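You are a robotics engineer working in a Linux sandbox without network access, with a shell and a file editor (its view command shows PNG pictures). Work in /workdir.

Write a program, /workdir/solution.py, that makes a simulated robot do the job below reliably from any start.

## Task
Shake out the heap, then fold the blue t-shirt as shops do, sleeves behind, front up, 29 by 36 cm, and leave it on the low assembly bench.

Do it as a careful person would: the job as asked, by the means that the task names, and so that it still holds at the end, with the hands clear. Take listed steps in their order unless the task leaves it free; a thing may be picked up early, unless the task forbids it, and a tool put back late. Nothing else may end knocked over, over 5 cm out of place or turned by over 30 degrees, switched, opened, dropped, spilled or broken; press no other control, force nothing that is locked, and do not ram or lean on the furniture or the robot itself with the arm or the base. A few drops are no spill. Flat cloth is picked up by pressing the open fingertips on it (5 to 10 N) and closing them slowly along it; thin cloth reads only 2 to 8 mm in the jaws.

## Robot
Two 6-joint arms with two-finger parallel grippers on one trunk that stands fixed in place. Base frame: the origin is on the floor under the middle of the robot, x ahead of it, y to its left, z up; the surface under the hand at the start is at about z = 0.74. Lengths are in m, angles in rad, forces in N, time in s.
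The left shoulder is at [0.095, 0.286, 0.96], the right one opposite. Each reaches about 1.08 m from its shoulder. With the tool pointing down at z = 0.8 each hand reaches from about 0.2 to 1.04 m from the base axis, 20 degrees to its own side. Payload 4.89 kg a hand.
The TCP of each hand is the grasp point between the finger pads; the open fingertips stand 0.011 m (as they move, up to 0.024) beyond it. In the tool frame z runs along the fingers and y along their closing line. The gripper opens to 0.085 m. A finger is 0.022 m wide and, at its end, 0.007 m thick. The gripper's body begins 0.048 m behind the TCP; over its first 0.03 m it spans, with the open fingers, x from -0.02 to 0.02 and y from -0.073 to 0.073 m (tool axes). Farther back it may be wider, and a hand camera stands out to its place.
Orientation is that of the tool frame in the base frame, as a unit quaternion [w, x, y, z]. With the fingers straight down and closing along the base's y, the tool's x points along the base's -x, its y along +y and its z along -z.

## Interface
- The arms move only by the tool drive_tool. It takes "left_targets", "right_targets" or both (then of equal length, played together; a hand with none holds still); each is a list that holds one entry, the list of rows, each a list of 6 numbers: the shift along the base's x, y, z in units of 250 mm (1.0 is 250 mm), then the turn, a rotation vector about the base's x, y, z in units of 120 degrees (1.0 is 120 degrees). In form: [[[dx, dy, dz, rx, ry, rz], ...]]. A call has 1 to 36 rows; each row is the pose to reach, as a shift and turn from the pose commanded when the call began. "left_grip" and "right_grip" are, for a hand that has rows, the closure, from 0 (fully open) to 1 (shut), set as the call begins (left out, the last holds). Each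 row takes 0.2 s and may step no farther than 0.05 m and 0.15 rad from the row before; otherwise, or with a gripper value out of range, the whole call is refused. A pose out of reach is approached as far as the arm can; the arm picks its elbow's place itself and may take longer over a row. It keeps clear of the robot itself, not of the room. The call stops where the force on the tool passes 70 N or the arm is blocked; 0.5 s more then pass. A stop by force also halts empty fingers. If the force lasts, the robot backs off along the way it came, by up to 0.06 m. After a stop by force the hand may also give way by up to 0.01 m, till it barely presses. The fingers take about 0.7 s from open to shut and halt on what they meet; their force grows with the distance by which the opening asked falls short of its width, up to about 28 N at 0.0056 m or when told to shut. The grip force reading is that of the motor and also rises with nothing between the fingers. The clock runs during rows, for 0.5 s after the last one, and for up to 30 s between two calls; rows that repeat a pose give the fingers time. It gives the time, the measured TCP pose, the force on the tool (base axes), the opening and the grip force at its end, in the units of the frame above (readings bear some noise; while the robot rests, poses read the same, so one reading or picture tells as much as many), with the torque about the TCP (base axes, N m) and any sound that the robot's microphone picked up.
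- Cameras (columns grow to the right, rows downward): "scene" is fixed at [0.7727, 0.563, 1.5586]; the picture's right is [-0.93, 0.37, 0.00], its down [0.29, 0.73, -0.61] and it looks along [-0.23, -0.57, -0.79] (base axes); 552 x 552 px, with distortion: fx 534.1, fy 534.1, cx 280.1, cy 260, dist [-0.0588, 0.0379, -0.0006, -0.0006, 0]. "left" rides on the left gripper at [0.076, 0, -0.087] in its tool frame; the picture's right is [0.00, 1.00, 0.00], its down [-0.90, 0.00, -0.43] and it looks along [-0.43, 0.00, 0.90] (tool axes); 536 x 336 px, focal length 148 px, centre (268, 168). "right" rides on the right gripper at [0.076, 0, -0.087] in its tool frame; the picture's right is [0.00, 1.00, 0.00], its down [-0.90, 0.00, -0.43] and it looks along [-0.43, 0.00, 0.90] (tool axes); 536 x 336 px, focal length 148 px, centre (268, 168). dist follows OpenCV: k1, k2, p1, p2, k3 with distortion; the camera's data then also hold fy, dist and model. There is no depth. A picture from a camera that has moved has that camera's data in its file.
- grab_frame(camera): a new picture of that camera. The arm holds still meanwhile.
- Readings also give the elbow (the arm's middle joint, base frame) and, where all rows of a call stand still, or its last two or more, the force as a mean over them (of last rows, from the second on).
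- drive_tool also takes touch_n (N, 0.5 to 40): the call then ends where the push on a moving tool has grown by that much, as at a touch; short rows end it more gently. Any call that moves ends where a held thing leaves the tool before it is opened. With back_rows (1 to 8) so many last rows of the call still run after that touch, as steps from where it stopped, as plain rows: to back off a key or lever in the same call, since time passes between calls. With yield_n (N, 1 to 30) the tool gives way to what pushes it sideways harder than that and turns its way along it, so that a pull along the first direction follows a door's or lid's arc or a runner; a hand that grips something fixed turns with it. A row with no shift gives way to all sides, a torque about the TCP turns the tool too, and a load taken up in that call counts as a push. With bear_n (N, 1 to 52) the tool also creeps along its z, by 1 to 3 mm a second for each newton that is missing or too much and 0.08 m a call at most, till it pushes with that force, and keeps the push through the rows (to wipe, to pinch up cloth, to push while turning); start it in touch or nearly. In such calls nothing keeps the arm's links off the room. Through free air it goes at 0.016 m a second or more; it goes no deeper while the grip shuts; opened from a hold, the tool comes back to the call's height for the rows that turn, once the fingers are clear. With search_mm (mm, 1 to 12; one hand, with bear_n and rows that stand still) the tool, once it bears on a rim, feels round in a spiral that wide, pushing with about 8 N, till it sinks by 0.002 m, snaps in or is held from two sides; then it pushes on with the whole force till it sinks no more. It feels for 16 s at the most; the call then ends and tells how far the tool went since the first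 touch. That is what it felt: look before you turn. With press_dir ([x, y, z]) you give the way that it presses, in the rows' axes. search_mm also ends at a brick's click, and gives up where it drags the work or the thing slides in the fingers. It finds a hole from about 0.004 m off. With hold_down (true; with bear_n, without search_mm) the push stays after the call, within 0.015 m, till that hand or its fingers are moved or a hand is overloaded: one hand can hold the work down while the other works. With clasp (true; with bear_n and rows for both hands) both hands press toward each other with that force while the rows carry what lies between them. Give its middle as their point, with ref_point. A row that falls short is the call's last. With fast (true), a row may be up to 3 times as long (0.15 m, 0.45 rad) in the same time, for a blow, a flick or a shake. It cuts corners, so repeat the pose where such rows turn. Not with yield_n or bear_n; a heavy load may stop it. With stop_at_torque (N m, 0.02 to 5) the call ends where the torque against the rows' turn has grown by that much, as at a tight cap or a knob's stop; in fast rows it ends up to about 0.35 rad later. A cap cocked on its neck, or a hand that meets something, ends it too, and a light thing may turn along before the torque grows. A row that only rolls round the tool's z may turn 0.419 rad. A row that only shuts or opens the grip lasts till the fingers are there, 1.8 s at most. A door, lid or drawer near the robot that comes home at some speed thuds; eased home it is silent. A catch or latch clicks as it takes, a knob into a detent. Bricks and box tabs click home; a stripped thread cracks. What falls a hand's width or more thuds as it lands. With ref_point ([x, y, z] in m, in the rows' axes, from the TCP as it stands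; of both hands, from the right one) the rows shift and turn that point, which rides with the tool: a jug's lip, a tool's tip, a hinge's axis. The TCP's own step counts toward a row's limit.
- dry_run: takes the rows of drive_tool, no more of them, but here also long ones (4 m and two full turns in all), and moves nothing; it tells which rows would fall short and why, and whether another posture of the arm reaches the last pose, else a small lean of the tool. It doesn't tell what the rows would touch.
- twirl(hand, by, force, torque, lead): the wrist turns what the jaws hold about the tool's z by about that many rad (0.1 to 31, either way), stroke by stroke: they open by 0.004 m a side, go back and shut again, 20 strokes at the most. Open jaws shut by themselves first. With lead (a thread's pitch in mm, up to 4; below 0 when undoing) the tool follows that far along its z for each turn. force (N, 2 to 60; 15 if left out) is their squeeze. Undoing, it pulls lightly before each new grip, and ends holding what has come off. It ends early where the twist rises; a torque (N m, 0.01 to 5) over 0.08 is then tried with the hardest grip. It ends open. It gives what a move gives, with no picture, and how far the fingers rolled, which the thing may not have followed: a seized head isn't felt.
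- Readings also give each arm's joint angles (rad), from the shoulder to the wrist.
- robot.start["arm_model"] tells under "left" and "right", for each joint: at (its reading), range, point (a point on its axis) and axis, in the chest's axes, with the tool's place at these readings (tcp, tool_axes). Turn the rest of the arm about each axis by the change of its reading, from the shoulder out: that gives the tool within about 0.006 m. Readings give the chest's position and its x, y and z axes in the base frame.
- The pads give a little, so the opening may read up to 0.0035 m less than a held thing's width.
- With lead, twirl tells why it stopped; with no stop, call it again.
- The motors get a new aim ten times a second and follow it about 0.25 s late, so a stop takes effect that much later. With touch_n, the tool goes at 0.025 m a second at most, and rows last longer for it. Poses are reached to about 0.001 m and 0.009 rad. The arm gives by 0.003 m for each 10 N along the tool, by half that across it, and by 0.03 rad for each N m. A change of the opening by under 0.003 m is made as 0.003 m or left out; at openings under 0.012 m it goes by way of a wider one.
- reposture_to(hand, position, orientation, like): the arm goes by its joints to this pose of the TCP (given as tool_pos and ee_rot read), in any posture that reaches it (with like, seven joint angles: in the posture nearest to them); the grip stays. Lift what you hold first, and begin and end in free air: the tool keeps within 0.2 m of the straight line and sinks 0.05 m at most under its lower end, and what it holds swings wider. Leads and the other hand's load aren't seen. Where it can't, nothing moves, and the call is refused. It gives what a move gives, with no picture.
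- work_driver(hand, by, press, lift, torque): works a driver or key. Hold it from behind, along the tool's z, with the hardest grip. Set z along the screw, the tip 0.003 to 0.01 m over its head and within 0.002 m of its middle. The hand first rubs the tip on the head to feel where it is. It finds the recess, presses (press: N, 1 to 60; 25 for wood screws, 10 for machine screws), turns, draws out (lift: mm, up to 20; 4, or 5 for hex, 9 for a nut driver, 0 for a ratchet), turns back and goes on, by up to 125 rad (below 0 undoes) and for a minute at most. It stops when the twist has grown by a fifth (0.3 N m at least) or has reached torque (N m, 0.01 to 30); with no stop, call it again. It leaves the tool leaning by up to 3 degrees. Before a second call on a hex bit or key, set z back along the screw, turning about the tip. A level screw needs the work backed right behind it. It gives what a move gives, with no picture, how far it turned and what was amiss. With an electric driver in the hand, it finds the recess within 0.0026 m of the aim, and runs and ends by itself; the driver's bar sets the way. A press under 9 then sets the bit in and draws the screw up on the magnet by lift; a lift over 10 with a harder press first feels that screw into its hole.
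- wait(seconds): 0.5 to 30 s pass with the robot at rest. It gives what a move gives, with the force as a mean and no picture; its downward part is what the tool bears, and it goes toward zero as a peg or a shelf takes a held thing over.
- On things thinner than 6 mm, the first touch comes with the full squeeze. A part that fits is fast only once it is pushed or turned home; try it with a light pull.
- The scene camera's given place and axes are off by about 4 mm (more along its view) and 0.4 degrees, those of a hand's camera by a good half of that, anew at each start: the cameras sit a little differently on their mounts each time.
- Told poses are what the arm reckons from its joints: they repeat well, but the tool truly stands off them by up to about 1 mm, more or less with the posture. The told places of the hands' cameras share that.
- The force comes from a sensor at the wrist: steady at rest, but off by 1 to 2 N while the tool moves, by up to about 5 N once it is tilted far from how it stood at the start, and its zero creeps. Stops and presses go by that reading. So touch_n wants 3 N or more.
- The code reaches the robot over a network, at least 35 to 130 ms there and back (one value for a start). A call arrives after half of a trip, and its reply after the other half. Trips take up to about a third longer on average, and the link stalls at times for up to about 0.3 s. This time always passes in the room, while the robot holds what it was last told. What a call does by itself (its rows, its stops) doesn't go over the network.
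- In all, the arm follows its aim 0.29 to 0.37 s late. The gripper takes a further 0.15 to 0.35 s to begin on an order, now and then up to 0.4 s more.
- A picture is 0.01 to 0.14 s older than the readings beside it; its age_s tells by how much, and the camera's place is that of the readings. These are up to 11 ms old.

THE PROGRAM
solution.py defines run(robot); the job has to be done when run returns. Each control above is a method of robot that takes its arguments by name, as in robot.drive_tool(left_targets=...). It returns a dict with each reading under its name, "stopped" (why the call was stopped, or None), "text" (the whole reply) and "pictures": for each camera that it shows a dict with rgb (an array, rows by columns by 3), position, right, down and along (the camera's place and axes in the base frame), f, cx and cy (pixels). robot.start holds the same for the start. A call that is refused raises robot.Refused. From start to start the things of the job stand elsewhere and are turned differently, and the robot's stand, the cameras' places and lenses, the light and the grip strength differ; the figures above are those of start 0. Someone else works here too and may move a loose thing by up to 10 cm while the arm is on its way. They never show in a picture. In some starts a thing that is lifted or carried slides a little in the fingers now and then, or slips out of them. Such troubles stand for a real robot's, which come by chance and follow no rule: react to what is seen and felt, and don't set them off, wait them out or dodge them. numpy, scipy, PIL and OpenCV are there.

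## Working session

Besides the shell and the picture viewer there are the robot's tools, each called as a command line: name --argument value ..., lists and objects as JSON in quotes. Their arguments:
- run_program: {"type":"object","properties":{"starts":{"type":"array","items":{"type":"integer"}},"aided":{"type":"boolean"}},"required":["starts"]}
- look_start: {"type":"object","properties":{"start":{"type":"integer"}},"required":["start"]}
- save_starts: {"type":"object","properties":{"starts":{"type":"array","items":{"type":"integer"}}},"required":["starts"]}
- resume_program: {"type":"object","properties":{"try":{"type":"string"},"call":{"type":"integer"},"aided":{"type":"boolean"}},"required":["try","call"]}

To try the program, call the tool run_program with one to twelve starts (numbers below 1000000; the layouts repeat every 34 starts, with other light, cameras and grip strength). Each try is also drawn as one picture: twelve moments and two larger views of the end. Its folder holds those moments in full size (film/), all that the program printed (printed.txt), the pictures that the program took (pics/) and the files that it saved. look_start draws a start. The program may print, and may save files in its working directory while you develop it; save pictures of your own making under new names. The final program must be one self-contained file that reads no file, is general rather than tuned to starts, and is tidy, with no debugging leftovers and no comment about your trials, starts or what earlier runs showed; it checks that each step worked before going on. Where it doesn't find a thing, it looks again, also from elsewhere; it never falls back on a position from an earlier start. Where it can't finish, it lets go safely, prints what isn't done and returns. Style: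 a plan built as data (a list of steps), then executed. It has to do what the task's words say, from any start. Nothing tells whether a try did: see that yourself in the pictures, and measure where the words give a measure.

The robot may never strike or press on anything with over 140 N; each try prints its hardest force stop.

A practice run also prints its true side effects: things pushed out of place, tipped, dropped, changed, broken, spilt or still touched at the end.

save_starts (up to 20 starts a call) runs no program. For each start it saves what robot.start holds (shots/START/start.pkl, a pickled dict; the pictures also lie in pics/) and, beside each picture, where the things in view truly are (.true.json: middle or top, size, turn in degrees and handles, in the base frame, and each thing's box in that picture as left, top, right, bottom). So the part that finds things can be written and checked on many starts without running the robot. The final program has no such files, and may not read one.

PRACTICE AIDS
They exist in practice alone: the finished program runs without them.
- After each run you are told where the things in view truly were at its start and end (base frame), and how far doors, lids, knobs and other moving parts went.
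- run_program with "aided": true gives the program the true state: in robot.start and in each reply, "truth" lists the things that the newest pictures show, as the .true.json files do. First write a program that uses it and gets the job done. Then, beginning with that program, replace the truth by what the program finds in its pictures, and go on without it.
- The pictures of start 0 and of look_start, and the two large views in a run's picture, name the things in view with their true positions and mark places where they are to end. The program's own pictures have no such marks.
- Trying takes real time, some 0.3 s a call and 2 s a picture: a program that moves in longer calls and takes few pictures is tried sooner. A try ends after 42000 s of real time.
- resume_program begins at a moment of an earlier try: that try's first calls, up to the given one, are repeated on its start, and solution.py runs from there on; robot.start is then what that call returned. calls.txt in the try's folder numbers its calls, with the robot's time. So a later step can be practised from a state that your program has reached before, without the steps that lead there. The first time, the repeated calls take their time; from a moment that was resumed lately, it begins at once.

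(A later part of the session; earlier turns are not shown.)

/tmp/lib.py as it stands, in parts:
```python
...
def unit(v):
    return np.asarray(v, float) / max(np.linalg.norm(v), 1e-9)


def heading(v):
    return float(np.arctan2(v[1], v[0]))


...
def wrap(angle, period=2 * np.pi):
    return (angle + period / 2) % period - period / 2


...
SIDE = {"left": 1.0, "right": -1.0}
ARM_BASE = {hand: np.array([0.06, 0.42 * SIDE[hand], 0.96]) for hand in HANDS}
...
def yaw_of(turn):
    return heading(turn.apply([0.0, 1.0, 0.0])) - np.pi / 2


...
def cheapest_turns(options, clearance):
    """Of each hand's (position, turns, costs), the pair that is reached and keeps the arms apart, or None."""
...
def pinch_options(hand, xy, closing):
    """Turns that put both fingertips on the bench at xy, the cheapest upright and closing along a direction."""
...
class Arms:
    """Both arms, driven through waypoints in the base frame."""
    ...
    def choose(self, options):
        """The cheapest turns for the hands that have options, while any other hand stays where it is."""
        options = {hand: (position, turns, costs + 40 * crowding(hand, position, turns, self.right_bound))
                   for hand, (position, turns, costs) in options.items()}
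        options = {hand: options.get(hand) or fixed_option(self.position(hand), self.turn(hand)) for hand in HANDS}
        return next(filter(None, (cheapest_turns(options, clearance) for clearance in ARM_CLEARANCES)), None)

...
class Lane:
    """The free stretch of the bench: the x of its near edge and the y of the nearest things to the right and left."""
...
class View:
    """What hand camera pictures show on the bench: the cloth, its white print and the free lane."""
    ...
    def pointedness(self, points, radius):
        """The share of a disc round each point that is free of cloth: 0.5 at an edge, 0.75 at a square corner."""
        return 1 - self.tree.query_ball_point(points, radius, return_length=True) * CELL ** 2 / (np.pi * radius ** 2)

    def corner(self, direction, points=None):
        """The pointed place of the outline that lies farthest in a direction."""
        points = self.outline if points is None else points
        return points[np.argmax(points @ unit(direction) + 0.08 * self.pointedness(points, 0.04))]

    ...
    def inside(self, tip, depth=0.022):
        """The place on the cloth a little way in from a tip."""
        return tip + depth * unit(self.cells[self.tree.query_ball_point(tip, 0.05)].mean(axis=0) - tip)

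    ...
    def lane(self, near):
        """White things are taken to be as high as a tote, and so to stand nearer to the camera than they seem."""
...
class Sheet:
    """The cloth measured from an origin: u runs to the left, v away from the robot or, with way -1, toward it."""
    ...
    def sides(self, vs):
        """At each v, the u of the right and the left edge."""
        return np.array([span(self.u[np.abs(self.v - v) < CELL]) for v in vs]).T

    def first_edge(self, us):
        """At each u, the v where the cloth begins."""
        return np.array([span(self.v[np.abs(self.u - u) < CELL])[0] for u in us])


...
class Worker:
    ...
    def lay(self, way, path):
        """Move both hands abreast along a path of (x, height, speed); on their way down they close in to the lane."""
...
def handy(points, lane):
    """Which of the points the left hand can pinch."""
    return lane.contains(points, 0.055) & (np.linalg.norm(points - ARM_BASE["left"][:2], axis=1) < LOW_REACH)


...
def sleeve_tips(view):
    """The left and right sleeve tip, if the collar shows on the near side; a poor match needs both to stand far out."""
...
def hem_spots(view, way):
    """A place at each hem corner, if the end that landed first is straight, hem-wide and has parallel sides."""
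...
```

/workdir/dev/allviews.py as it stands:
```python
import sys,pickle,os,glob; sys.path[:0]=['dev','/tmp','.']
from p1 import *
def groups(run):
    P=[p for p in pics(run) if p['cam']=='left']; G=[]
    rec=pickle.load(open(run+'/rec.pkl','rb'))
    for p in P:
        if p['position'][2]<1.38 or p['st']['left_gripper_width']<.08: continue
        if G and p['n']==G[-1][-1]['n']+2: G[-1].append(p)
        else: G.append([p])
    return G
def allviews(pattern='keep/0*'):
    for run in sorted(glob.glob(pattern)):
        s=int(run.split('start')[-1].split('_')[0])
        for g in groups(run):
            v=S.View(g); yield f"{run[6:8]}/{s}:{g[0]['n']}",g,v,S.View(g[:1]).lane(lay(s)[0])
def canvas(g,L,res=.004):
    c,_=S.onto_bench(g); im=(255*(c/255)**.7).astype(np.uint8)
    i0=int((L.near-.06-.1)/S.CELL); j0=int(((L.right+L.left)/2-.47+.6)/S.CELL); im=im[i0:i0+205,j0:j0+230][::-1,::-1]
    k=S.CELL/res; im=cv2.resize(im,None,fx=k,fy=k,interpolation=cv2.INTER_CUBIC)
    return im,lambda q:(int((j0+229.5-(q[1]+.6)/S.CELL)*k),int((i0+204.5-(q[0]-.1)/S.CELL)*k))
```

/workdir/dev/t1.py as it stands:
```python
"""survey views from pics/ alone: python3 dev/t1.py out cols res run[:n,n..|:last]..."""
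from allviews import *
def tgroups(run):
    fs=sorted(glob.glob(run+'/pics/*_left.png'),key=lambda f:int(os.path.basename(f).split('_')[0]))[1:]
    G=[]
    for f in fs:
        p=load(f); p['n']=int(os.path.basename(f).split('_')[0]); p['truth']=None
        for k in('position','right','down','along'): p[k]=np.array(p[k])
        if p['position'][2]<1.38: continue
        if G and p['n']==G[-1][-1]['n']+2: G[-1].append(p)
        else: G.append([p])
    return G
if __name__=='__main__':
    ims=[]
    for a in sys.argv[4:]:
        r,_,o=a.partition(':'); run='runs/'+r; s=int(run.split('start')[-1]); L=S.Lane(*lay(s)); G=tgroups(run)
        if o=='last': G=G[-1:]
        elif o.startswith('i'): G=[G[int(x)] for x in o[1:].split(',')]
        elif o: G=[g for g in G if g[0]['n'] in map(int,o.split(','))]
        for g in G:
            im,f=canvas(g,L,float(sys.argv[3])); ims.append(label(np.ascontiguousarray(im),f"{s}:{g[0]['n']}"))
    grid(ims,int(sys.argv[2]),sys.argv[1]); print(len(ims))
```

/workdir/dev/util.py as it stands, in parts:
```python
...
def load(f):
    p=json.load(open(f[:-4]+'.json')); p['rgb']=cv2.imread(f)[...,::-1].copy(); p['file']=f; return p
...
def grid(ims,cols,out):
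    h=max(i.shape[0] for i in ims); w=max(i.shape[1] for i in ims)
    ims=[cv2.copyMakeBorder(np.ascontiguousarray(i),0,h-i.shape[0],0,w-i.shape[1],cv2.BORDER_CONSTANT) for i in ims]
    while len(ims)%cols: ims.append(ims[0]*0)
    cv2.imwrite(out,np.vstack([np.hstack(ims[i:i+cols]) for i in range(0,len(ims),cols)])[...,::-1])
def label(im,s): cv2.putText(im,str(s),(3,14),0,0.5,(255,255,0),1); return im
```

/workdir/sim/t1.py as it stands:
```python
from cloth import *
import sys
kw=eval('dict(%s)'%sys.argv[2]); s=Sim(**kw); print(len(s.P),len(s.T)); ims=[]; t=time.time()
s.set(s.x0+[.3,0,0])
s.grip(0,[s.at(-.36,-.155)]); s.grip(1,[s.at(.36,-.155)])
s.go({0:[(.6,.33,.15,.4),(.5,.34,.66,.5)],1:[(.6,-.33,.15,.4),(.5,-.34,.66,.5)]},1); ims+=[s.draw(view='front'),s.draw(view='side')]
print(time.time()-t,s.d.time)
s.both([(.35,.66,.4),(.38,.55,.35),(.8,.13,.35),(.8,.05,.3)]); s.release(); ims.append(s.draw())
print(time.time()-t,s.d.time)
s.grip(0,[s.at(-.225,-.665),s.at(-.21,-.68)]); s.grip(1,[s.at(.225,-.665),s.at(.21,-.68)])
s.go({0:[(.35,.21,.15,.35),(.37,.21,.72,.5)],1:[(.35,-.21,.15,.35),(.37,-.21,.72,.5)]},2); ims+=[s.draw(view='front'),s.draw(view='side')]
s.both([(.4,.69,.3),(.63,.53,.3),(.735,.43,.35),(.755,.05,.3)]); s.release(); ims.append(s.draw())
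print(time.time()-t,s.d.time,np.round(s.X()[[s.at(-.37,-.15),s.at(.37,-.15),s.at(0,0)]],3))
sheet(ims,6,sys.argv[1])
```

View /workdir/v/a.png

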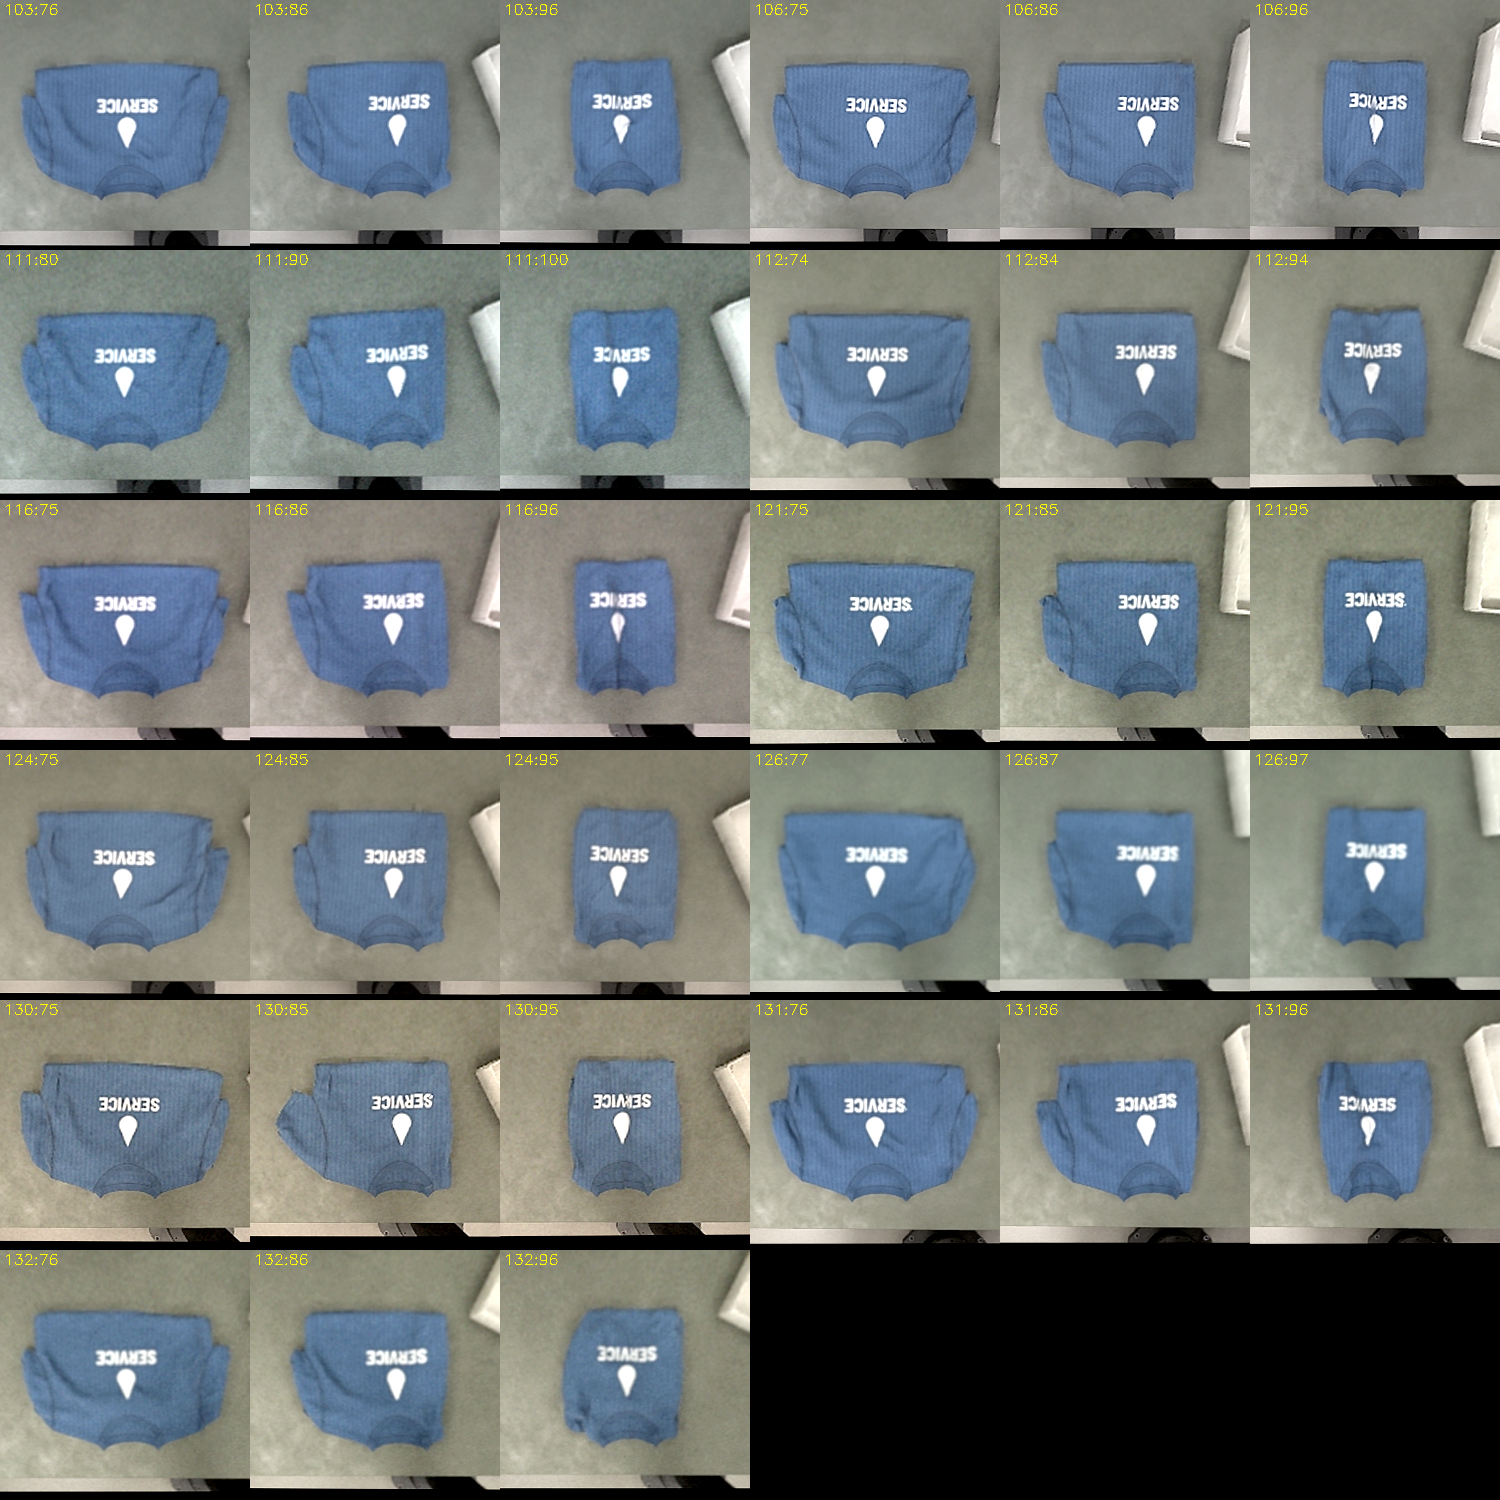

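```bash
cd /workdir; cat > dev/t6.py <<'E'
from t1 import *
class R: start={}
for run in sorted(glob.glob('runs/018*')):
    if '135' in run: continue
    G=tgroups(run); s=int(run.split('start')[-1])
    for g,fn in((G[4],S.fold_right),(G[5],S.fold_left)):
        v=S.View(g); L=S.View(g[:1]).lane(lay(s)[0]); mv=fn(v,L); spots=mv[0][1]
        A=S.Arms(R); A.right_bound=L.right
        closing=mv[0][2]+S.heading(spots['left']-spots['right'])
        T=A.choose({h:S.pinch_options(h,sp,closing) for h,sp in spots.items()})
        d=lambda h:f"{h[0]} {spots[h].round(2)} off {np.degrees(S.wrap(S.heading(T[h].apply([0,1,0]))-closing,np.pi)):4.0f} lean {np.degrees(np.arccos(-T[h].apply([0,0,1])[2])):3.0f}"
        print(s,fn.__name__[5:8],f"lane {L.right:.2f}/{lay(s)[1]:.2f}",d('left'),d('right'),f"reach {np.linalg.norm(spots['right']-S.ARM_BASE['right'][:2]):.3f} drag {mv[1][1]['right'][-1][0][1]-spots['right'][1]:.3f}")
E
python3 dev/t6.py
```

```text
103 rig lane -0.02/-0.03 l [0.69 0.17] off    0 lean   6 r [0.45 0.16] off    0 lean   6 reach 0.703 drag -0.100
103 lef lane -0.02/-0.03 l [0.69 0.29] off    0 lean   6 r [0.45 0.29] off    0 lean   6 reach 0.812 drag 0.033
106 rig lane -0.06/-0.06 l [0.68 0.12] off   -0 lean   6 r [0.45 0.13] off   -0 lean   6 reach 0.670 drag -0.096
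106 lef lane -0.05/-0.06 l [0.68 0.27] off    0 lean   6 r [0.45 0.26] off    0 lean   6 reach 0.785 drag 0.033
111 rig lane -0.08/-0.08 l [0.69 0.11] off   -0 lean   6 r [0.45 0.12] off   -0 lean   6 reach 0.661 drag -0.113
111 lef lane -0.08/-0.08 l [0.68 0.24] off    0 lean   6 r [0.43 0.23] off    0 lean   6 reach 0.750 drag 0.033
112 rig lane 0.12/0.12 l [0.63 0.32] off    0 lean   6 r [0.4  0.32] off    0 lean   6 reach 0.813 drag -0.114
112 lef lane 0.13/0.12 l [0.63 0.44] off    0 lean  11 r [0.4  0.44] off   30 lean   6 reach 0.919 drag 0.033
116 rig lane 0.04/0.03 l [0.63 0.22] off   -0 lean   6 r [0.4  0.21] off   -0 lean   6 reach 0.718 drag -0.090
116 lef lane 0.03/0.03 l [0.63 0.36] off   -0 lean   6 r [0.39 0.35] off   -0 lean   6 reach 0.838 drag 0.033
121 rig lane 0.05/0.05 l [0.64 0.24] off    0 lean   6 r [0.4  0.25] off    0 lean   6 reach 0.747 drag -0.108
121 lef lane 0.06/0.05 l [0.64 0.37] off   -0 lean   6 r [0.4  0.37] off   -0 lean   6 reach 0.862 drag 0.033
124 rig lane -0.02/-0.02 l [0.7  0.16] off   -0 lean   6 r [0.46 0.16] off   -0 lean   6 reach 0.706 drag -0.097
124 lef lane -0.02/-0.02 l [0.71 0.29] off   -0 lean   6 r [0.46 0.3 ] off   -0 lean   6 reach 0.822 drag 0.033
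126 rig lane 0.08/0.07 l [0.64 0.27] off   -0 lean   6 r [0.4  0.28] off   -0 lean   6 reach 0.776 drag -0.107
126 lef lane 0.08/0.07 l [0.65 0.4 ] off   -0 lean  11 r [0.41 0.41] off   -0 lean   6 reach 0.900 drag 0.033
130 rig lane 0.07/0.07 l [0.63 0.25] off   -0 lean   6 r [0.39 0.26] off   -0 lean   6 reach 0.759 drag -0.101
130 lef lane 0.07/0.07 l [0.63 0.39] off   -0 lean   6 r [0.39 0.39] off   15 lean   6 reach 0.877 drag 0.033
131 rig lane 0.12/0.11 l [0.74 0.31] off   -0 lean   6 r [0.5  0.31] off   -0 lean   6 reach 0.853 drag -0.103
131 lef lane 0.12/0.11 l [0.73 0.44] off   -0 lean nan r [0.49 0.43] off   15 lean  17 reach 0.954 drag 0.033
132 rig lane 0.16/0.15 l [0.63 0.35] off   -0 lean   6 r [0.39 0.36] off   -0 lean   6 reach 0.848 drag -0.111
132 lef lane 0.16/0.15 l [0.64 0.47] off  -30 lean  11 r [0.39 0.48] off   60 lean  17 reach 0.959 drag 0.033/workdir/dev/t6.py:11: RuntimeWarning: invalid value encountered in arccos
  d=lambda h:f"{h[0]} {spots[h].round(2)} off {np.degrees(S.wrap(S.heading(T[h].apply([0,1,0]))-closing,np.pi)):4.0f} lean {np.degrees(np.arccos(-T[h].apply([0,0,1])[2])):3.0f}"
```

```bash
cd /workdir; cat > dev/t7.py <<'E'
from t1 import *
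def opts(h,xy,closing,mo):
    p,T,c=S.pinch_options(h,xy,closing); y=T.apply([0,1,0]); off=np.abs(S.wrap(np.arctan2(y[:,1],y[:,0])-closing,np.pi)); k=off<np.radians(mo)+.01
    return p,T[k],c[k]
for l,r in (((.64,.47),(.39,.48)),((.64,.45),(.39,.46)),((.66,.47),(.37,.48)),((.63,.44),(.40,.44)),((.73,.44),(.49,.43)),((.63,.39),(.39,.39))):
    spots={'left':np.array(l),'right':np.array(r)}; closing=np.pi/2
    print(l,r)
    for mo in (0,15,30):
        s=f'  off<={mo}: '
        for cl in (.07,.06,.05,.04,.03):
            T=S.cheapest_turns({h:opts(h,sp,closing,mo) for h,sp in spots.items()},cl)
            d=lambda h:f"{np.degrees(S.yaw_of(T[h])):4.0f}/{np.degrees(np.arcsin(T[h].apply([0,0,1])[0])):3.0f}"
            s+=f"[{cl}: "+(d('left')+' '+d('right') if T else '-')+'] '
        print(s)
E
python3 dev/t7.py
```

```text
(0.64, 0.47) (0.39, 0.48)
  off<=0: [0.07: -] [0.06: -] [0.05: -] [0.04: -] [0.03: -] 
  off<=15: [0.07: -] [0.06: -] [0.05: -] [0.04: -] [0.03:   -0/ -6   15/ 22] 
  off<=30: [0.07: -] [0.06: -] [0.05:  -15/ -6   30/ 15] [0.04:   -0/  0   30/ 15] [0.03:   -0/  0   30/ 15] 
(0.64, 0.45) (0.39, 0.46)
  off<=0: [0.07: -] [0.06: -] [0.05: -] [0.04: -] [0.03:   -0/  0   -0/ 23] 
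  off<=15: [0.07: -] [0.06: -] [0.05: -] [0.04:   -0/  0   15/ 17] [0.03:   -0/  0   15/ 17] 
  off<=30: [0.07: -] [0.06:   -0/  0   30/ 10] [0.05:   -0/  0   30/ 10] [0.04:   -0/  0   30/ 10] [0.03:   -0/  0   30/ 10] 
(0.66, 0.47) (0.37, 0.48)
  off<=0: [0.07: -] [0.06: -] [0.05: -] [0.04: -] [0.03: -] 
  off<=15: [0.07: -] [0.06: -] [0.05: -] [0.04: -] [0.03: -] 
  off<=30: [0.07: -] [0.06: -] [0.05: -] [0.04: -] [0.03:   -0/  0   30/ 15] 
(0.63, 0.44) (0.4, 0.44)
  off<=0: [0.07: -] [0.06:   -0/ -6   -0/ 11] [0.05:   -0/  0   -0/ 11] [0.04:   -0/  0   -0/ 11] [0.03:   -0/  0   -0/ 11] 
  off<=15: [0.07:   15/-11   15/  6] [0.06:   -0/ -6   -0/ 11] [0.05:   -0/ -6   15/  6] [0.04:   -0/ -6   15/  6] [0.03:   -0/  0   15/  6] 
  off<=30: [0.07:   15/-11   15/  6] [0.06:   -0/ -6   -0/ 11] [0.05:   -0/ -6   15/  6] [0.04:   -0/ -6   15/  6] [0.03:   -0/  0   15/  6] 
(0.73, 0.44) (0.49, 0.43)
  off<=0: [0.07:   -0/  0   -0/ 29] [0.06:   -0/  0   -0/ 29] [0.05:   -0/  0   -0/ 29] [0.04:   -0/  0   -0/ 29] [0.03:   -0/  0   -0/ 29] 
  off<=15: [0.07:   -0/  0   15/ 17] [0.06:   -0/  0   15/ 17] [0.05:   -0/  0   15/ 17] [0.04:   -0/  0   15/ 17] [0.03:   -0/  0   15/ 17] 
  off<=30: [0.07:   -0/  0   15/ 17] [0.06:   -0/  0   15/ 17] [0.05:   -0/  0   15/ 17] [0.04:   -0/  0   15/ 17] [0.03:   -0/  0   15/ 17] 
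(0.63, 0.39) (0.39, 0.39)
  off<=0: [0.07:   -0/-17   -0/  0] [0.06:   -0/ -6   -0/  6] [0.05:   -0/ -6   -0/  0] [0.04:   -0/ -6   -0/  0] [0.03:   -0/  0   -0/  0] 
  off<=15: [0.07:   -0/ -6   15/  6] [0.06:   -0/ -6   -0/  6] [0.05:   -0/ -6   -0/  0] [0.04:   -0/ -6   -0/  0] [0.03:   -0/  0   -0/  0] 
  off<=30: [0.07:   -0/ -6   15/  6] [0.06:   -0/ -6   -0/  6] [0.05:   -0/ -6   -0/  0] [0.04:   -0/ -6   -0/  0] [0.03:   -0/  0   -0/  0] 
```

```bash
cd /workdir; cat > dev/t8.py <<'E'
from t1 import *
out=pickle.load(open('/tmp/posts.pkl','rb')); ims=[]
extra=[('018_start135',112),('018_start135',97),('018_start132',96),('018_start132',116),('018_start132',86),('018_start103',96)]
for r,n in extra: out.append((f'x{r[-3:]}:{n}',int(r[-3:]),[g for g in tgroups('runs/'+r) if g[0]['n']==n][0],None,None))
R=float(sys.argv[1]); K=float(sys.argv[2])
for name,s,g,a,sp in out:
    v=S.View(g); L=S.Lane(*lay(s))
    if name[0]!='x' and (S.sleeve_tips(v) or S.hem_spots(v,1) or v.area<.06): continue
    c=(v.cells.min(0)+v.cells.max(0))/2
    im,f=top(g[0],c,(.27,.44),.0029,z=.75); x=im.astype(float); im=np.clip((x-x.mean())*1.8+128,0,255).astype(np.uint8); t=g[0]['truth']
    if t:
        for q,c in zip(t['own_corners']+[t['neck']],[(255,0,0)]*2+[(0,255,255)]*2+[(255,255,0)]): cv2.circle(im,f(q),2,c,-1)
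    sh=v.pointedness(v.outline,R); notch=v.outline[np.argmin(sh)]; tips=v.outline[S.handy(v.outline,L)]
    tip=tips[np.argmax(v.pointedness(tips,.04)-K*np.linalg.norm(tips-notch,axis=1))]
    cv2.circle(im,f(notch),3,(255,255,255),1); cv2.circle(im,f(v.inside(tip,.018)),4,(255,0,255),-1)
    cv2.circle(im,f(v.inside(v.corner([-1,0],tips),.018)),6,(0,255,0),1)
    ims.append(label(im,f'{name} {sh.min():.2f} a{v.area:.3f}'))
grid(ims,5,'v/a.png')
E
python3 dev/t8.py 0.05 1.2
```

```text
(no output)
```

View /workdir/v/a.png

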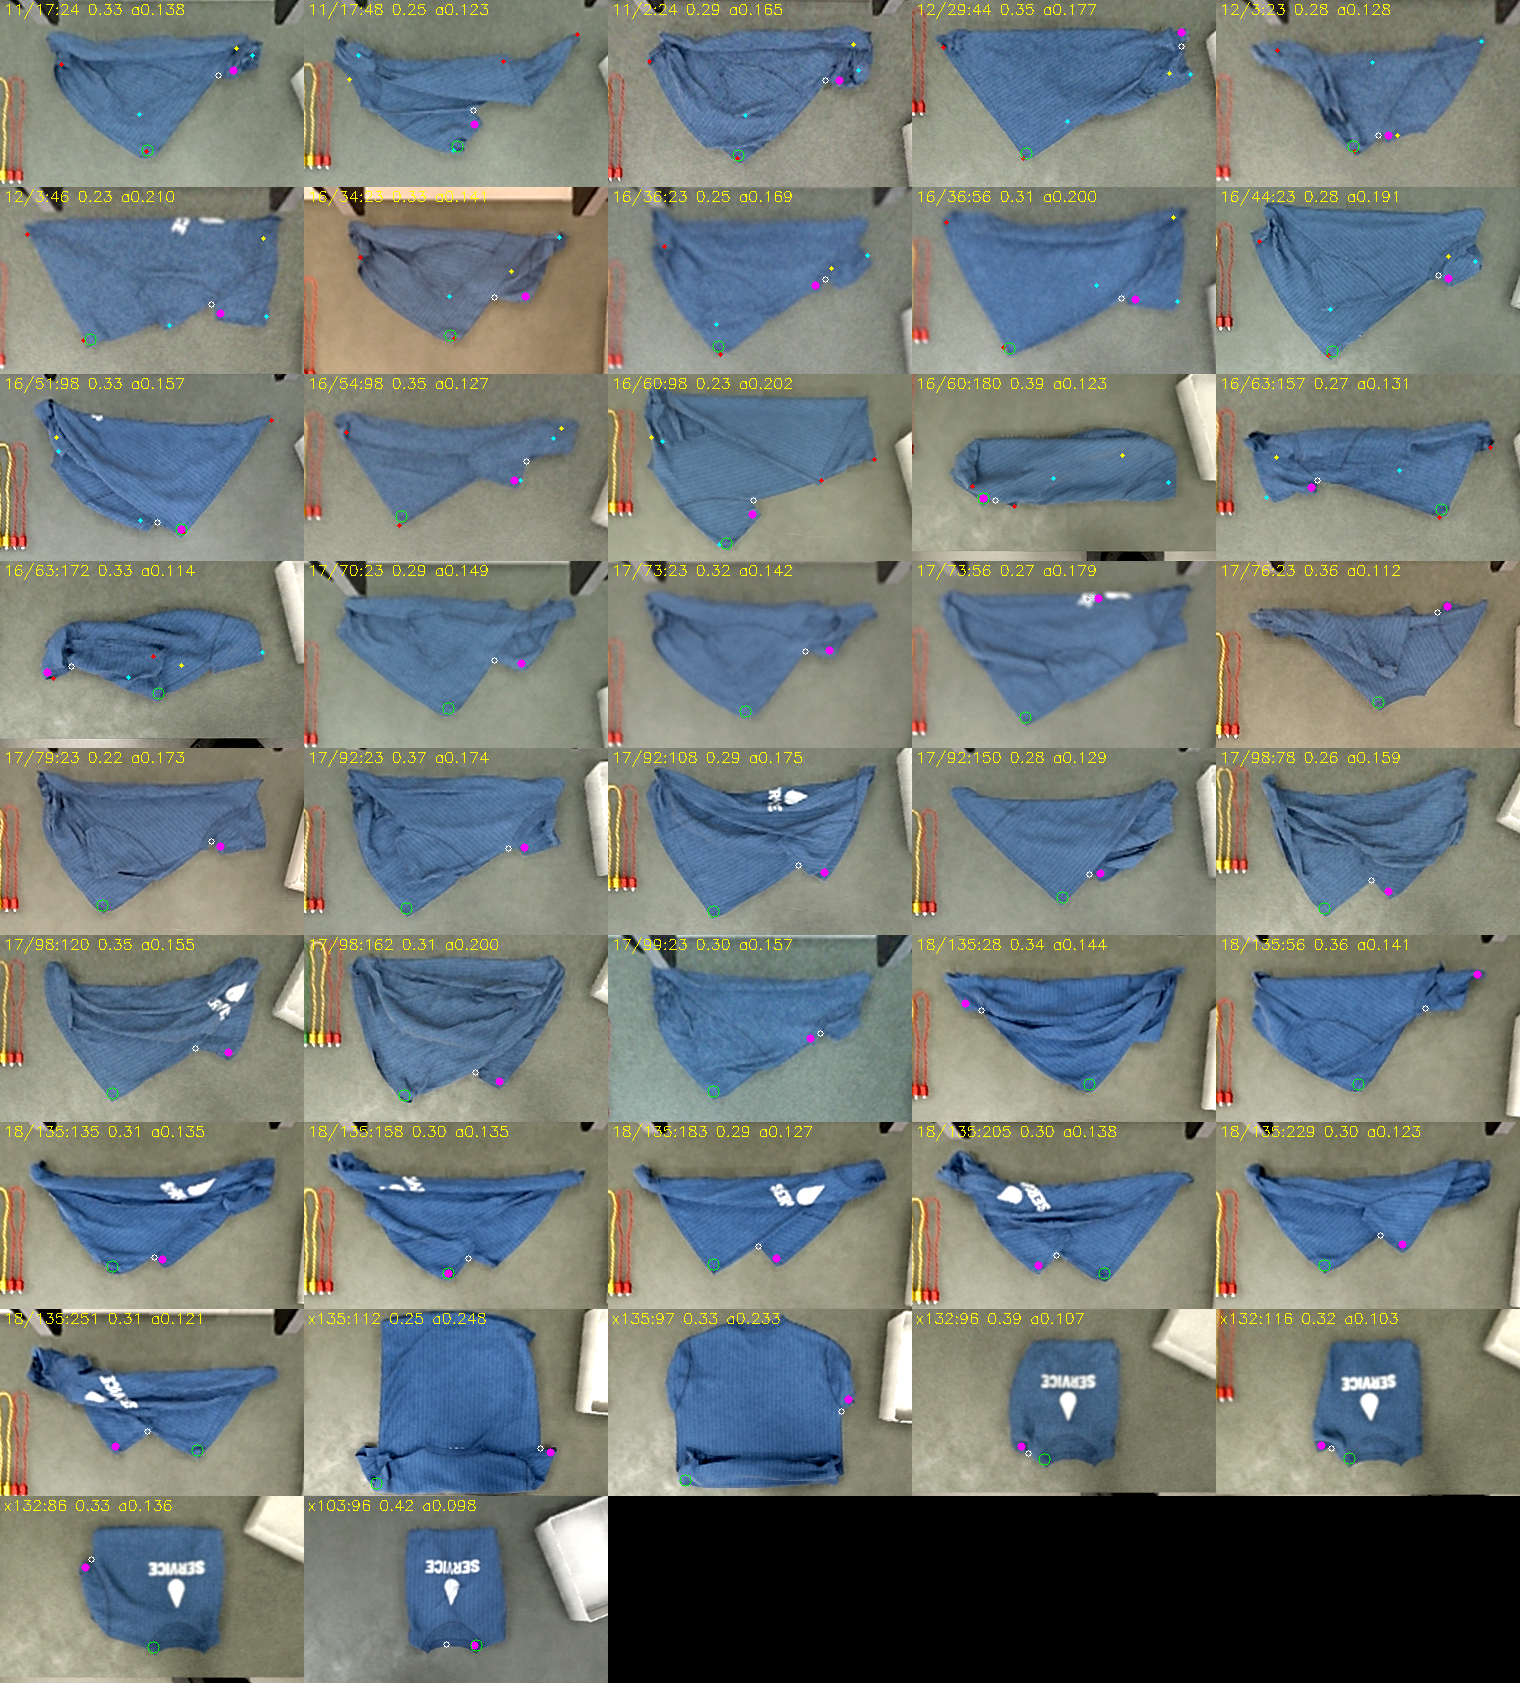

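```bash
cd /workdir; cat > dev/t9.py <<'E'
from t1 import *
def metrics(view,way):
    across=np.array([0.,1.])
    for _ in range(2):
        left,right=(view.corner(S.SIDE[h]*across+way*np.array([-across[1],across[0]])) for h in S.HANDS); across=S.unit(left-right)
    sheet,width=S.Sheet(view,(left+right)/2,across,way),np.linalg.norm(left-right)
    if across[1]<.8 or sheet.length<.28: return None
    sags=sheet.first_edge(np.linspace(-.4,.4,9)*width); flare=np.ptp(sheet.sides(np.arange(.05,min(.26,sheet.length-.18),.02)),axis=0)-width
    return f"ac {across[1]:.2f} len {sheet.length:.2f} w {width:.3f} sag {sags.min():.3f} {sags.max():.3f} flare {flare.min():.3f} {flare.max():.3f} area {view.area:.3f}"
for run in sorted(glob.glob('runs/018*')):
    G=tgroups(run)
    for g in ([G[5],G[13]] if '135' in run else [G[2]]):
        v=S.View(g); print(run[-3:],g[0]['n'],metrics(v,-1),bool(S.hem_spots(v,-1)))
for name,s,g,a,sp in pickle.load(open('/tmp/posts.pkl','rb')):
    v=S.View(g); m=metrics(v,1)
    if m and .3<float(m.split()[5])<.56: print(name,m,bool(S.hem_spots(v,1)),bool(S.sleeve_tips(v)))
E
python3 dev/t9.py; cat dev/self1.py | head -40; cat dev/proxy.py; grep -h "short" keep/01[67]*/log.txt | head
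```

```text
103 46 ac 0.99 len 0.52 w 0.451 sag -0.015 0.001 flare 0.018 0.022 area 0.251 True
106 46 ac 1.00 len 0.52 w 0.456 sag -0.013 -0.005 flare 0.010 0.022 area 0.266 True
111 49 ac 1.00 len 0.52 w 0.442 sag -0.005 -0.001 flare 0.027 0.035 area 0.250 True
112 45 ac 1.00 len 0.52 w 0.456 sag -0.015 -0.002 flare 0.014 0.022 area 0.255 True
116 46 ac 1.00 len 0.52 w 0.457 sag -0.018 0.000 flare 0.010 0.014 area 0.249 True
121 45 ac 1.00 len 0.51 w 0.440 sag -0.017 -0.001 flare 0.026 0.030 area 0.249 True
124 45 ac 1.00 len 0.52 w 0.452 sag -0.025 -0.001 flare 0.018 0.022 area 0.268 True
126 46 ac 1.00 len 0.51 w 0.472 sag -0.016 -0.006 flare 0.002 0.006 area 0.263 True
130 45 ac 1.00 len 0.51 w 0.457 sag -0.030 -0.004 flare 0.014 0.018 area 0.258 True
131 47 ac 1.00 len 0.49 w 0.448 sag -0.011 -0.000 flare 0.022 0.026 area 0.236 True
132 47 ac 1.00 len 0.52 w 0.440 sag -0.018 -0.006 flare 0.030 0.038 area 0.249 True
135 112 ac 1.00 len 0.50 w 0.445 sag -0.049 -0.020 flare -0.006 0.022 area 0.248 False
135 288 ac 1.00 len 0.50 w 0.452 sag -0.021 -0.009 flare 0.018 0.026 area 0.243 True
11/12:24 ac 0.91 len 0.53 w 0.472 sag -0.057 -0.006 flare 0.041 0.122 area 0.185 False True
11/17:24 ac 0.80 len 0.45 w 0.440 sag -0.031 0.037 flare -0.126 0.065 area 0.138 False False
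11/17:70 ac 0.91 len 0.49 w 0.462 sag -0.079 -0.015 flare -0.050 0.127 area 0.196 False True
11/2:24 ac 0.84 len 0.45 w 0.448 sag -0.004 0.048 flare -0.049 0.144 area 0.165 False False
11/2:74 ac 1.00 len 0.53 w 0.477 sag -0.012 -0.006 flare 0.006 0.010 area 0.277 True False
11/7:24 ac 0.88 len 0.51 w 0.474 sag -0.060 -0.010 flare -0.071 0.149 area 0.204 False True
12/1:23 ac 0.89 len 0.52 w 0.474 sag -0.058 -0.005 flare 0.029 0.115 area 0.173 False True
12/12:23 ac 1.00 len 0.53 w 0.482 sag -0.013 -0.005 flare -0.002 0.002 area 0.251 True False
12/16:23 ac 0.90 len 0.51 w 0.471 sag -0.060 -0.012 flare -0.116 0.108 area 0.187 False True
12/29:44 ac 0.90 len 0.44 w 0.538 sag -0.007 0.024 flare -0.116 0.077 area 0.177 False False
12/29:91 ac 0.96 len 0.48 w 0.342 sag -0.017 -0.002 flare 0.045 0.244 area 0.189 False True
12/3:23 ac 0.91 len 0.33 w 0.555 sag -0.144 -0.015 flare -0.238 -0.018 area 0.128 False False
12/3:46 ac 0.99 len 0.38 w 0.520 sag 0.001 0.075 flare 0.038 0.139 area 0.210 False False
12/3:82 ac 0.85 len 0.48 w 0.462 sag -0.063 -0.013 flare -0.137 0.083 area 0.174 False True
12/30:23 ac 1.00 len 0.32 w 0.470 sag -0.074 -0.001 flare 0.031 0.103 area 0.164 False True
16/36:23 ac 0.87 len 0.46 w 0.516 sag -0.018 0.016 flare -0.138 0.086 area 0.169 False False
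16/36:56 ac 0.96 len 0.44 w 0.510 sag -0.002 0.062 flare 0.040 0.156 area 0.200 False False
16/37:23 ac 0.99 len 0.32 w 0.471 sag -0.049 -0.004 flare 0.059 0.112 area 0.175 False True
16/42:23 ac 0.98 len 0.31 w 0.559 sag -0.089 -0.029 flare 0.048 0.080 area 0.167 False True
16/43:23 ac 0.86 len 0.51 w 0.470 sag -0.066 -0.014 flare -0.163 0.132 area 0.179 False True
16/44:23 ac 0.86 len 0.48 w 0.522 sag -0.011 0.043 flare -0.071 0.117 area 0.191 False False
16/48:82 ac 0.89 len 0.50 w 0.474 sag -0.060 -0.012 flare -0.148 0.125 area 0.181 False True
16/48:157 ac 0.97 len 0.42 w 0.342 sag -0.014 -0.002 flare 0.049 0.109 area 0.157 True False
16/51:23 ac 0.92 len 0.52 w 0.473 sag -0.053 -0.004 flare 0.052 0.104 area 0.192 False True
16/51:98 ac 0.88 len 0.43 w 0.429 sag -0.057 -0.004 flare -0.082 0.163 area 0.157 False False
16/51:121 ac 0.91 len 0.50 w 0.483 sag -0.053 -0.005 flare 0.041 0.099 area 0.188 False True
16/54:23 ac 0.91 len 0.49 w 0.476 sag -0.055 -0.004 flare -0.154 0.093 area 0.178 False True
16/54:98 ac 0.92 len 0.36 w 0.548 sag -0.026 0.021 flare -0.188 0.059 area 0.127 False False
16/54:140 ac 0.95 len 0.50 w 0.452 sag -0.056 -0.015 flare 0.045 0.168 area 0.224 False True
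16/55:23 ac 0.92 len 0.51 w 0.472 sag -0.051 -0.003 flare 0.047 0.104 area 0.192 False True
16/60:23 ac 0.90 len 0.52 w 0.478 sag -0.053 -0.004 flare 0.022 0.108 area 0.175 False True
16/60:98 ac 0.85 len 0.52 w 0.515 sag 0.006 0.074 flare -0.002 0.120 area 0.202 False False
16/63:82 ac 0.92 len 0.46 w 0.475 sag -0.054 -0.006 flare 0.018 0.088 area 0.197 False True
17/100:23 ac 0.90 len 0.55 w 0.478 sag -0.059 -0.005 flare 0.041 0.149 area 0.232 False True
17/73:23 ac 0.83 len 0.43 w 0.504 sag -0.040 0.021 flare -0.211 0.029 area 0.142 False False
17/73:56 ac 0.89 len 0.45 w 0.531 sag -0.009 0.016 flare -0.145 0.102 area 0.179 False False
17/75:23 ac 0.91 len 0.49 w 0.471 sag -0.058 -0.006 flare -0.039 0.120 area 0.206 False True
17/76:23 ac 0.91 len 0.33 w 0.555 sag -0.090 0.007 flare -0.223 -0.021 area 0.112 False False
17/76:78 ac 0.82 len 0.54 w 0.336 sag -0.022 -0.007 flare 0.062 0.165 area 0.191 False True
17/79:23 ac 0.93 len 0.44 w 0.513 sag -0.006 0.057 flare -0.059 0.119 area 0.173 False False
17/88:23 ac 0.89 len 0.52 w 0.476 sag -0.059 -0.004 flare 0.027 0.116 area 0.179 False True
17/92:23 ac 0.91 len 0.45 w 0.492 sag -0.003 0.047 flare -0.030 0.135 area 0.174 False False
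17/92:108 ac 0.85 len 0.45 w 0.492 sag -0.078 -0.009 flare -0.180 0.154 area 0.175 False False
17/92:192 ac 0.91 len 0.41 w 0.451 sag -0.050 -0.007 flare -0.020 0.140 area 0.164 False True
17/94:23 ac 0.90 len 0.50 w 0.478 sag -0.059 -0.008 flare 0.013 0.124 area 0.174 False True
17/98:78 ac 0.87 len 0.44 w 0.464 sag -0.054 0.014 flare -0.168 0.136 area 0.159 False False
17/98:120 ac 0.93 len 0.44 w 0.409 sag -0.019 0.043 flare 0.059 0.198 area 0.155 False False
17/99:23 ac 0.89 len 0.43 w 0.483 sag -0.015 0.006 flare -0.146 0.125 area 0.157 False False
18/103:30 ac 0.84 len 0.51 w 0.475 sag -0.069 -0.014 flare -0.166 0.141 area 0.177 False True
18/106:30 ac 0.91 len 0.52 w 0.480 sag -0.054 -0.004 flare 0.047 0.119 area 0.218 False True
18/111:30 ac 0.87 len 0.51 w 0.473 sag -0.067 -0.011 flare -0.113 0.106 area 0.191 False True
18/112:28 ac 0.90 len 0.52 w 0.478 sag -0.060 -0.004 flare -0.048 0.129 area 0.206 False True
18/116:29 ac 0.91 len 0.53 w 0.473 sag -0.059 -0.007 flare 0.015 0.115 area 0.179 False True
18/121:30 ac 0.92 len 0.52 w 0.478 sag -0.062 -0.009 flare 0.011 0.111 area 0.182 False True
18/124:29 ac 0.91 len 0.50 w 0.474 sag -0.055 -0.005 flare 0.048 0.102 area 0.186 False True
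18/126:29 ac 0.89 len 0.51 w 0.478 sag -0.056 -0.007 flare -0.138 0.113 area 0.189 False True
18/130:30 ac 0.91 len 0.51 w 0.472 sag -0.067 -0.009 flare -0.173 0.115 area 0.174 False True
18/131:30 ac 0.92 len 0.50 w 0.470 sag -0.053 -0.002 flare 0.044 0.115 area 0.194 False True
18/132:30 ac 1.00 len 0.31 w 0.470 sag -0.070 -0.013 flare 0.035 0.079 area 0.139 False True
18/135:28 ac 0.85 len 0.45 w 0.444 sag -0.032 0.021 flare -0.135 0.108 area 0.144 False False
18/135:82 ac 1.00 len 0.53 w 0.473 sag -0.016 -0.008 flare 0.002 0.014 area 0.266 True False
18/135:135 ac 0.90 len 0.38 w 0.510 sag -0.054 -0.005 flare -0.191 0.099 area 0.135 False False
18/135:158 ac 0.87 len 0.43 w 0.521 sag -0.085 0.008 flare -0.344 0.012 area 0.135 False False
18/135:229 ac 0.88 len 0.37 w 0.546 sag -0.048 0.012 flare -0.256 0.054 area 0.123 False False
18/135:251 ac 0.90 len 0.33 w 0.553 sag -0.093 -0.002 flare -0.243 0.045 area 0.121 False False
18/135:275 ac 0.93 len 0.51 w 0.458 sag -0.057 -0.004 flare 0.059 0.153 area 0.215 False True
import pickle,sys,numpy as np,glob
sys.path[:0]=['/tmp']; import lib as S
from scipy.spatial.transform import Rotation as R
rec={n:(a,k,r) for n,a,k,r in pickle.load(open('keep/017_start98/rec.pkl','rb'))}
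print(rec[60][2]['stopped'])
out=[]
for f in glob.glob('keep/01[1267]*/rec.pkl'):
    for n,a,k,r in pickle.load(open(f,'rb')):
        for h in S.HANDS:
          if h+'_targets' in k:
            p=np.array(r[h+'_tool_pos']); T=R.from_quat(np.roll(r[h+'_ee_rot'],-1))
            sp=S.postures(h,p,R.concatenate([T]))[1][0]
            d=np.linalg.norm(sp[14:,None]-sp[:6],axis=-1)-S.ARM_RADII[14:,None]-S.ARM_RADII[:6]
            i,j=np.unravel_index(d.argmin(),d.shape)
            out.append((round(float(d.min()),3),f[5:-8],n,h,int(i+14),int(j),p.round(3).tolist(),r[h+'_force'],bool(k.get('bear_n')),(r['stopped'] or '')[:20],'short' in r['text']))
for o in sorted(out)[:30]: print(o)


# ======== development wrapper
import time as _time, pickle as _pickle, traceback as _tb
_CAP=13500
def _wrap(name,before):
    f=getattr(Worker,name)
    def g(self,*a,**k):
        before(self,*a,**k); return f(self,*a,**k)
    g.__name__=name; setattr(Worker,name,g)
def _pinch(self,spots,closing=None):
    if P.truth and P.shirt():
        oc=np.array(P.shirt()['own_corners'])[:,:2]
        note('spots',{h:(np.round(s,3).tolist(),np.linalg.norm(oc-s,axis=1).round(2).tolist()) for h,s in spots.items()})
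_wrap('pinch',_pinch)
for _n in ('lay',): _wrap(_n,lambda self,*a,**k:self.arms.picture('scene'))
_next_step=next_step
def next_step(view,worker,last,attempts):
    step,moves=_next_step(view,worker,last,attempts); lane=worker.lane
    note('STEP',step.name,np.round([lane.near,lane.right,lane.left],3),'area',round(view.area,3),'print',view.print,'way',worker.way)
    return step,moves
class _Proxy:
    def __init__(s, robot):
        s._r=robot; s.start=robot.start; s.Refused=robot.Refused; s.t0=_time.time(); s.n=0
        s.f=open('log.txt','w'); s.rec=[]; s.truth=robot.start.get('truth'); s.st=robot.start
        s.rec.append((0,'start',{}, {k:v for k,v in robot.start.items() if k!='pictures'}))
    def shirt(s):
        for t in s.truth or []:
            if 'shirt' in t['name']: return t
    def note(s,*a): print('   #',*a,file=s.f,flush=True)
    def __getattr__(s,name):
        fn=getattr(s._r,name)
        def call(**kw):
            who='/'.join(f.name for f in _tb.extract_stack()[-6:-1] if f.name not in('drive','follow','run','_run','picture','<module>','main','work','stay','look_from','g','<lambda>'))
            if _time.time()-s.t0>_CAP: raise KeyError('real time cap')
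            try: res=fn(**kw)
            except s.Refused as e:
                s.note('REFUSED',who,e); raise
            s.n+=1
            if any('shirt' in t['name'] for t in res.get('truth') or []): s.truth=res['truth']
            s.rec.append((s.n,name,kw,{k:v for k,v in res.items() if k!='pictures'}))
            r3=lambda v,n=3:' '.join(f'{x:.{n}f}' for x in v)
            if name=='grab_frame':
                t=s.shirt()
                print(s.n,'pic',kw['camera'],who,(t['lies_open'],t['own_corners'],t['neck']) if t else '',file=s.f,flush=True)
            elif 'left_tool_pos' in res:
                s.st=res; rows=len((kw.get('left_targets') or kw.get('right_targets') or [[]])[0])
                print(s.n,f"[{_time.time()-s.t0:.0f}] t={res['time_s']:.1f} {who} n={rows}",*[f"{h[0].upper()}({r3(res[h+'_tool_pos'])}) w{res[h+'_gripper_width']*1000:.1f} F({r3(res[h+'_force'],1)})" for h in HANDS if h+'_targets' in kw],*(['STOP',res['stopped'][:70]] if res['stopped'] else []),*(['SHORT'] if 'short' in res['text'] else []),res.get('sound',''),file=s.f,flush=True)
            return res
        return call
_run=run
def run(robot):
    global note,P
    P=p=_Proxy(robot); note=p.note
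    try: _run(p)
    except Exception: p.note(_tb.format_exc()); print('CRASH',_tb.format_exc()[-300:])
    _pickle.dump(p.rec,open('rec.pkl','wb'))
```

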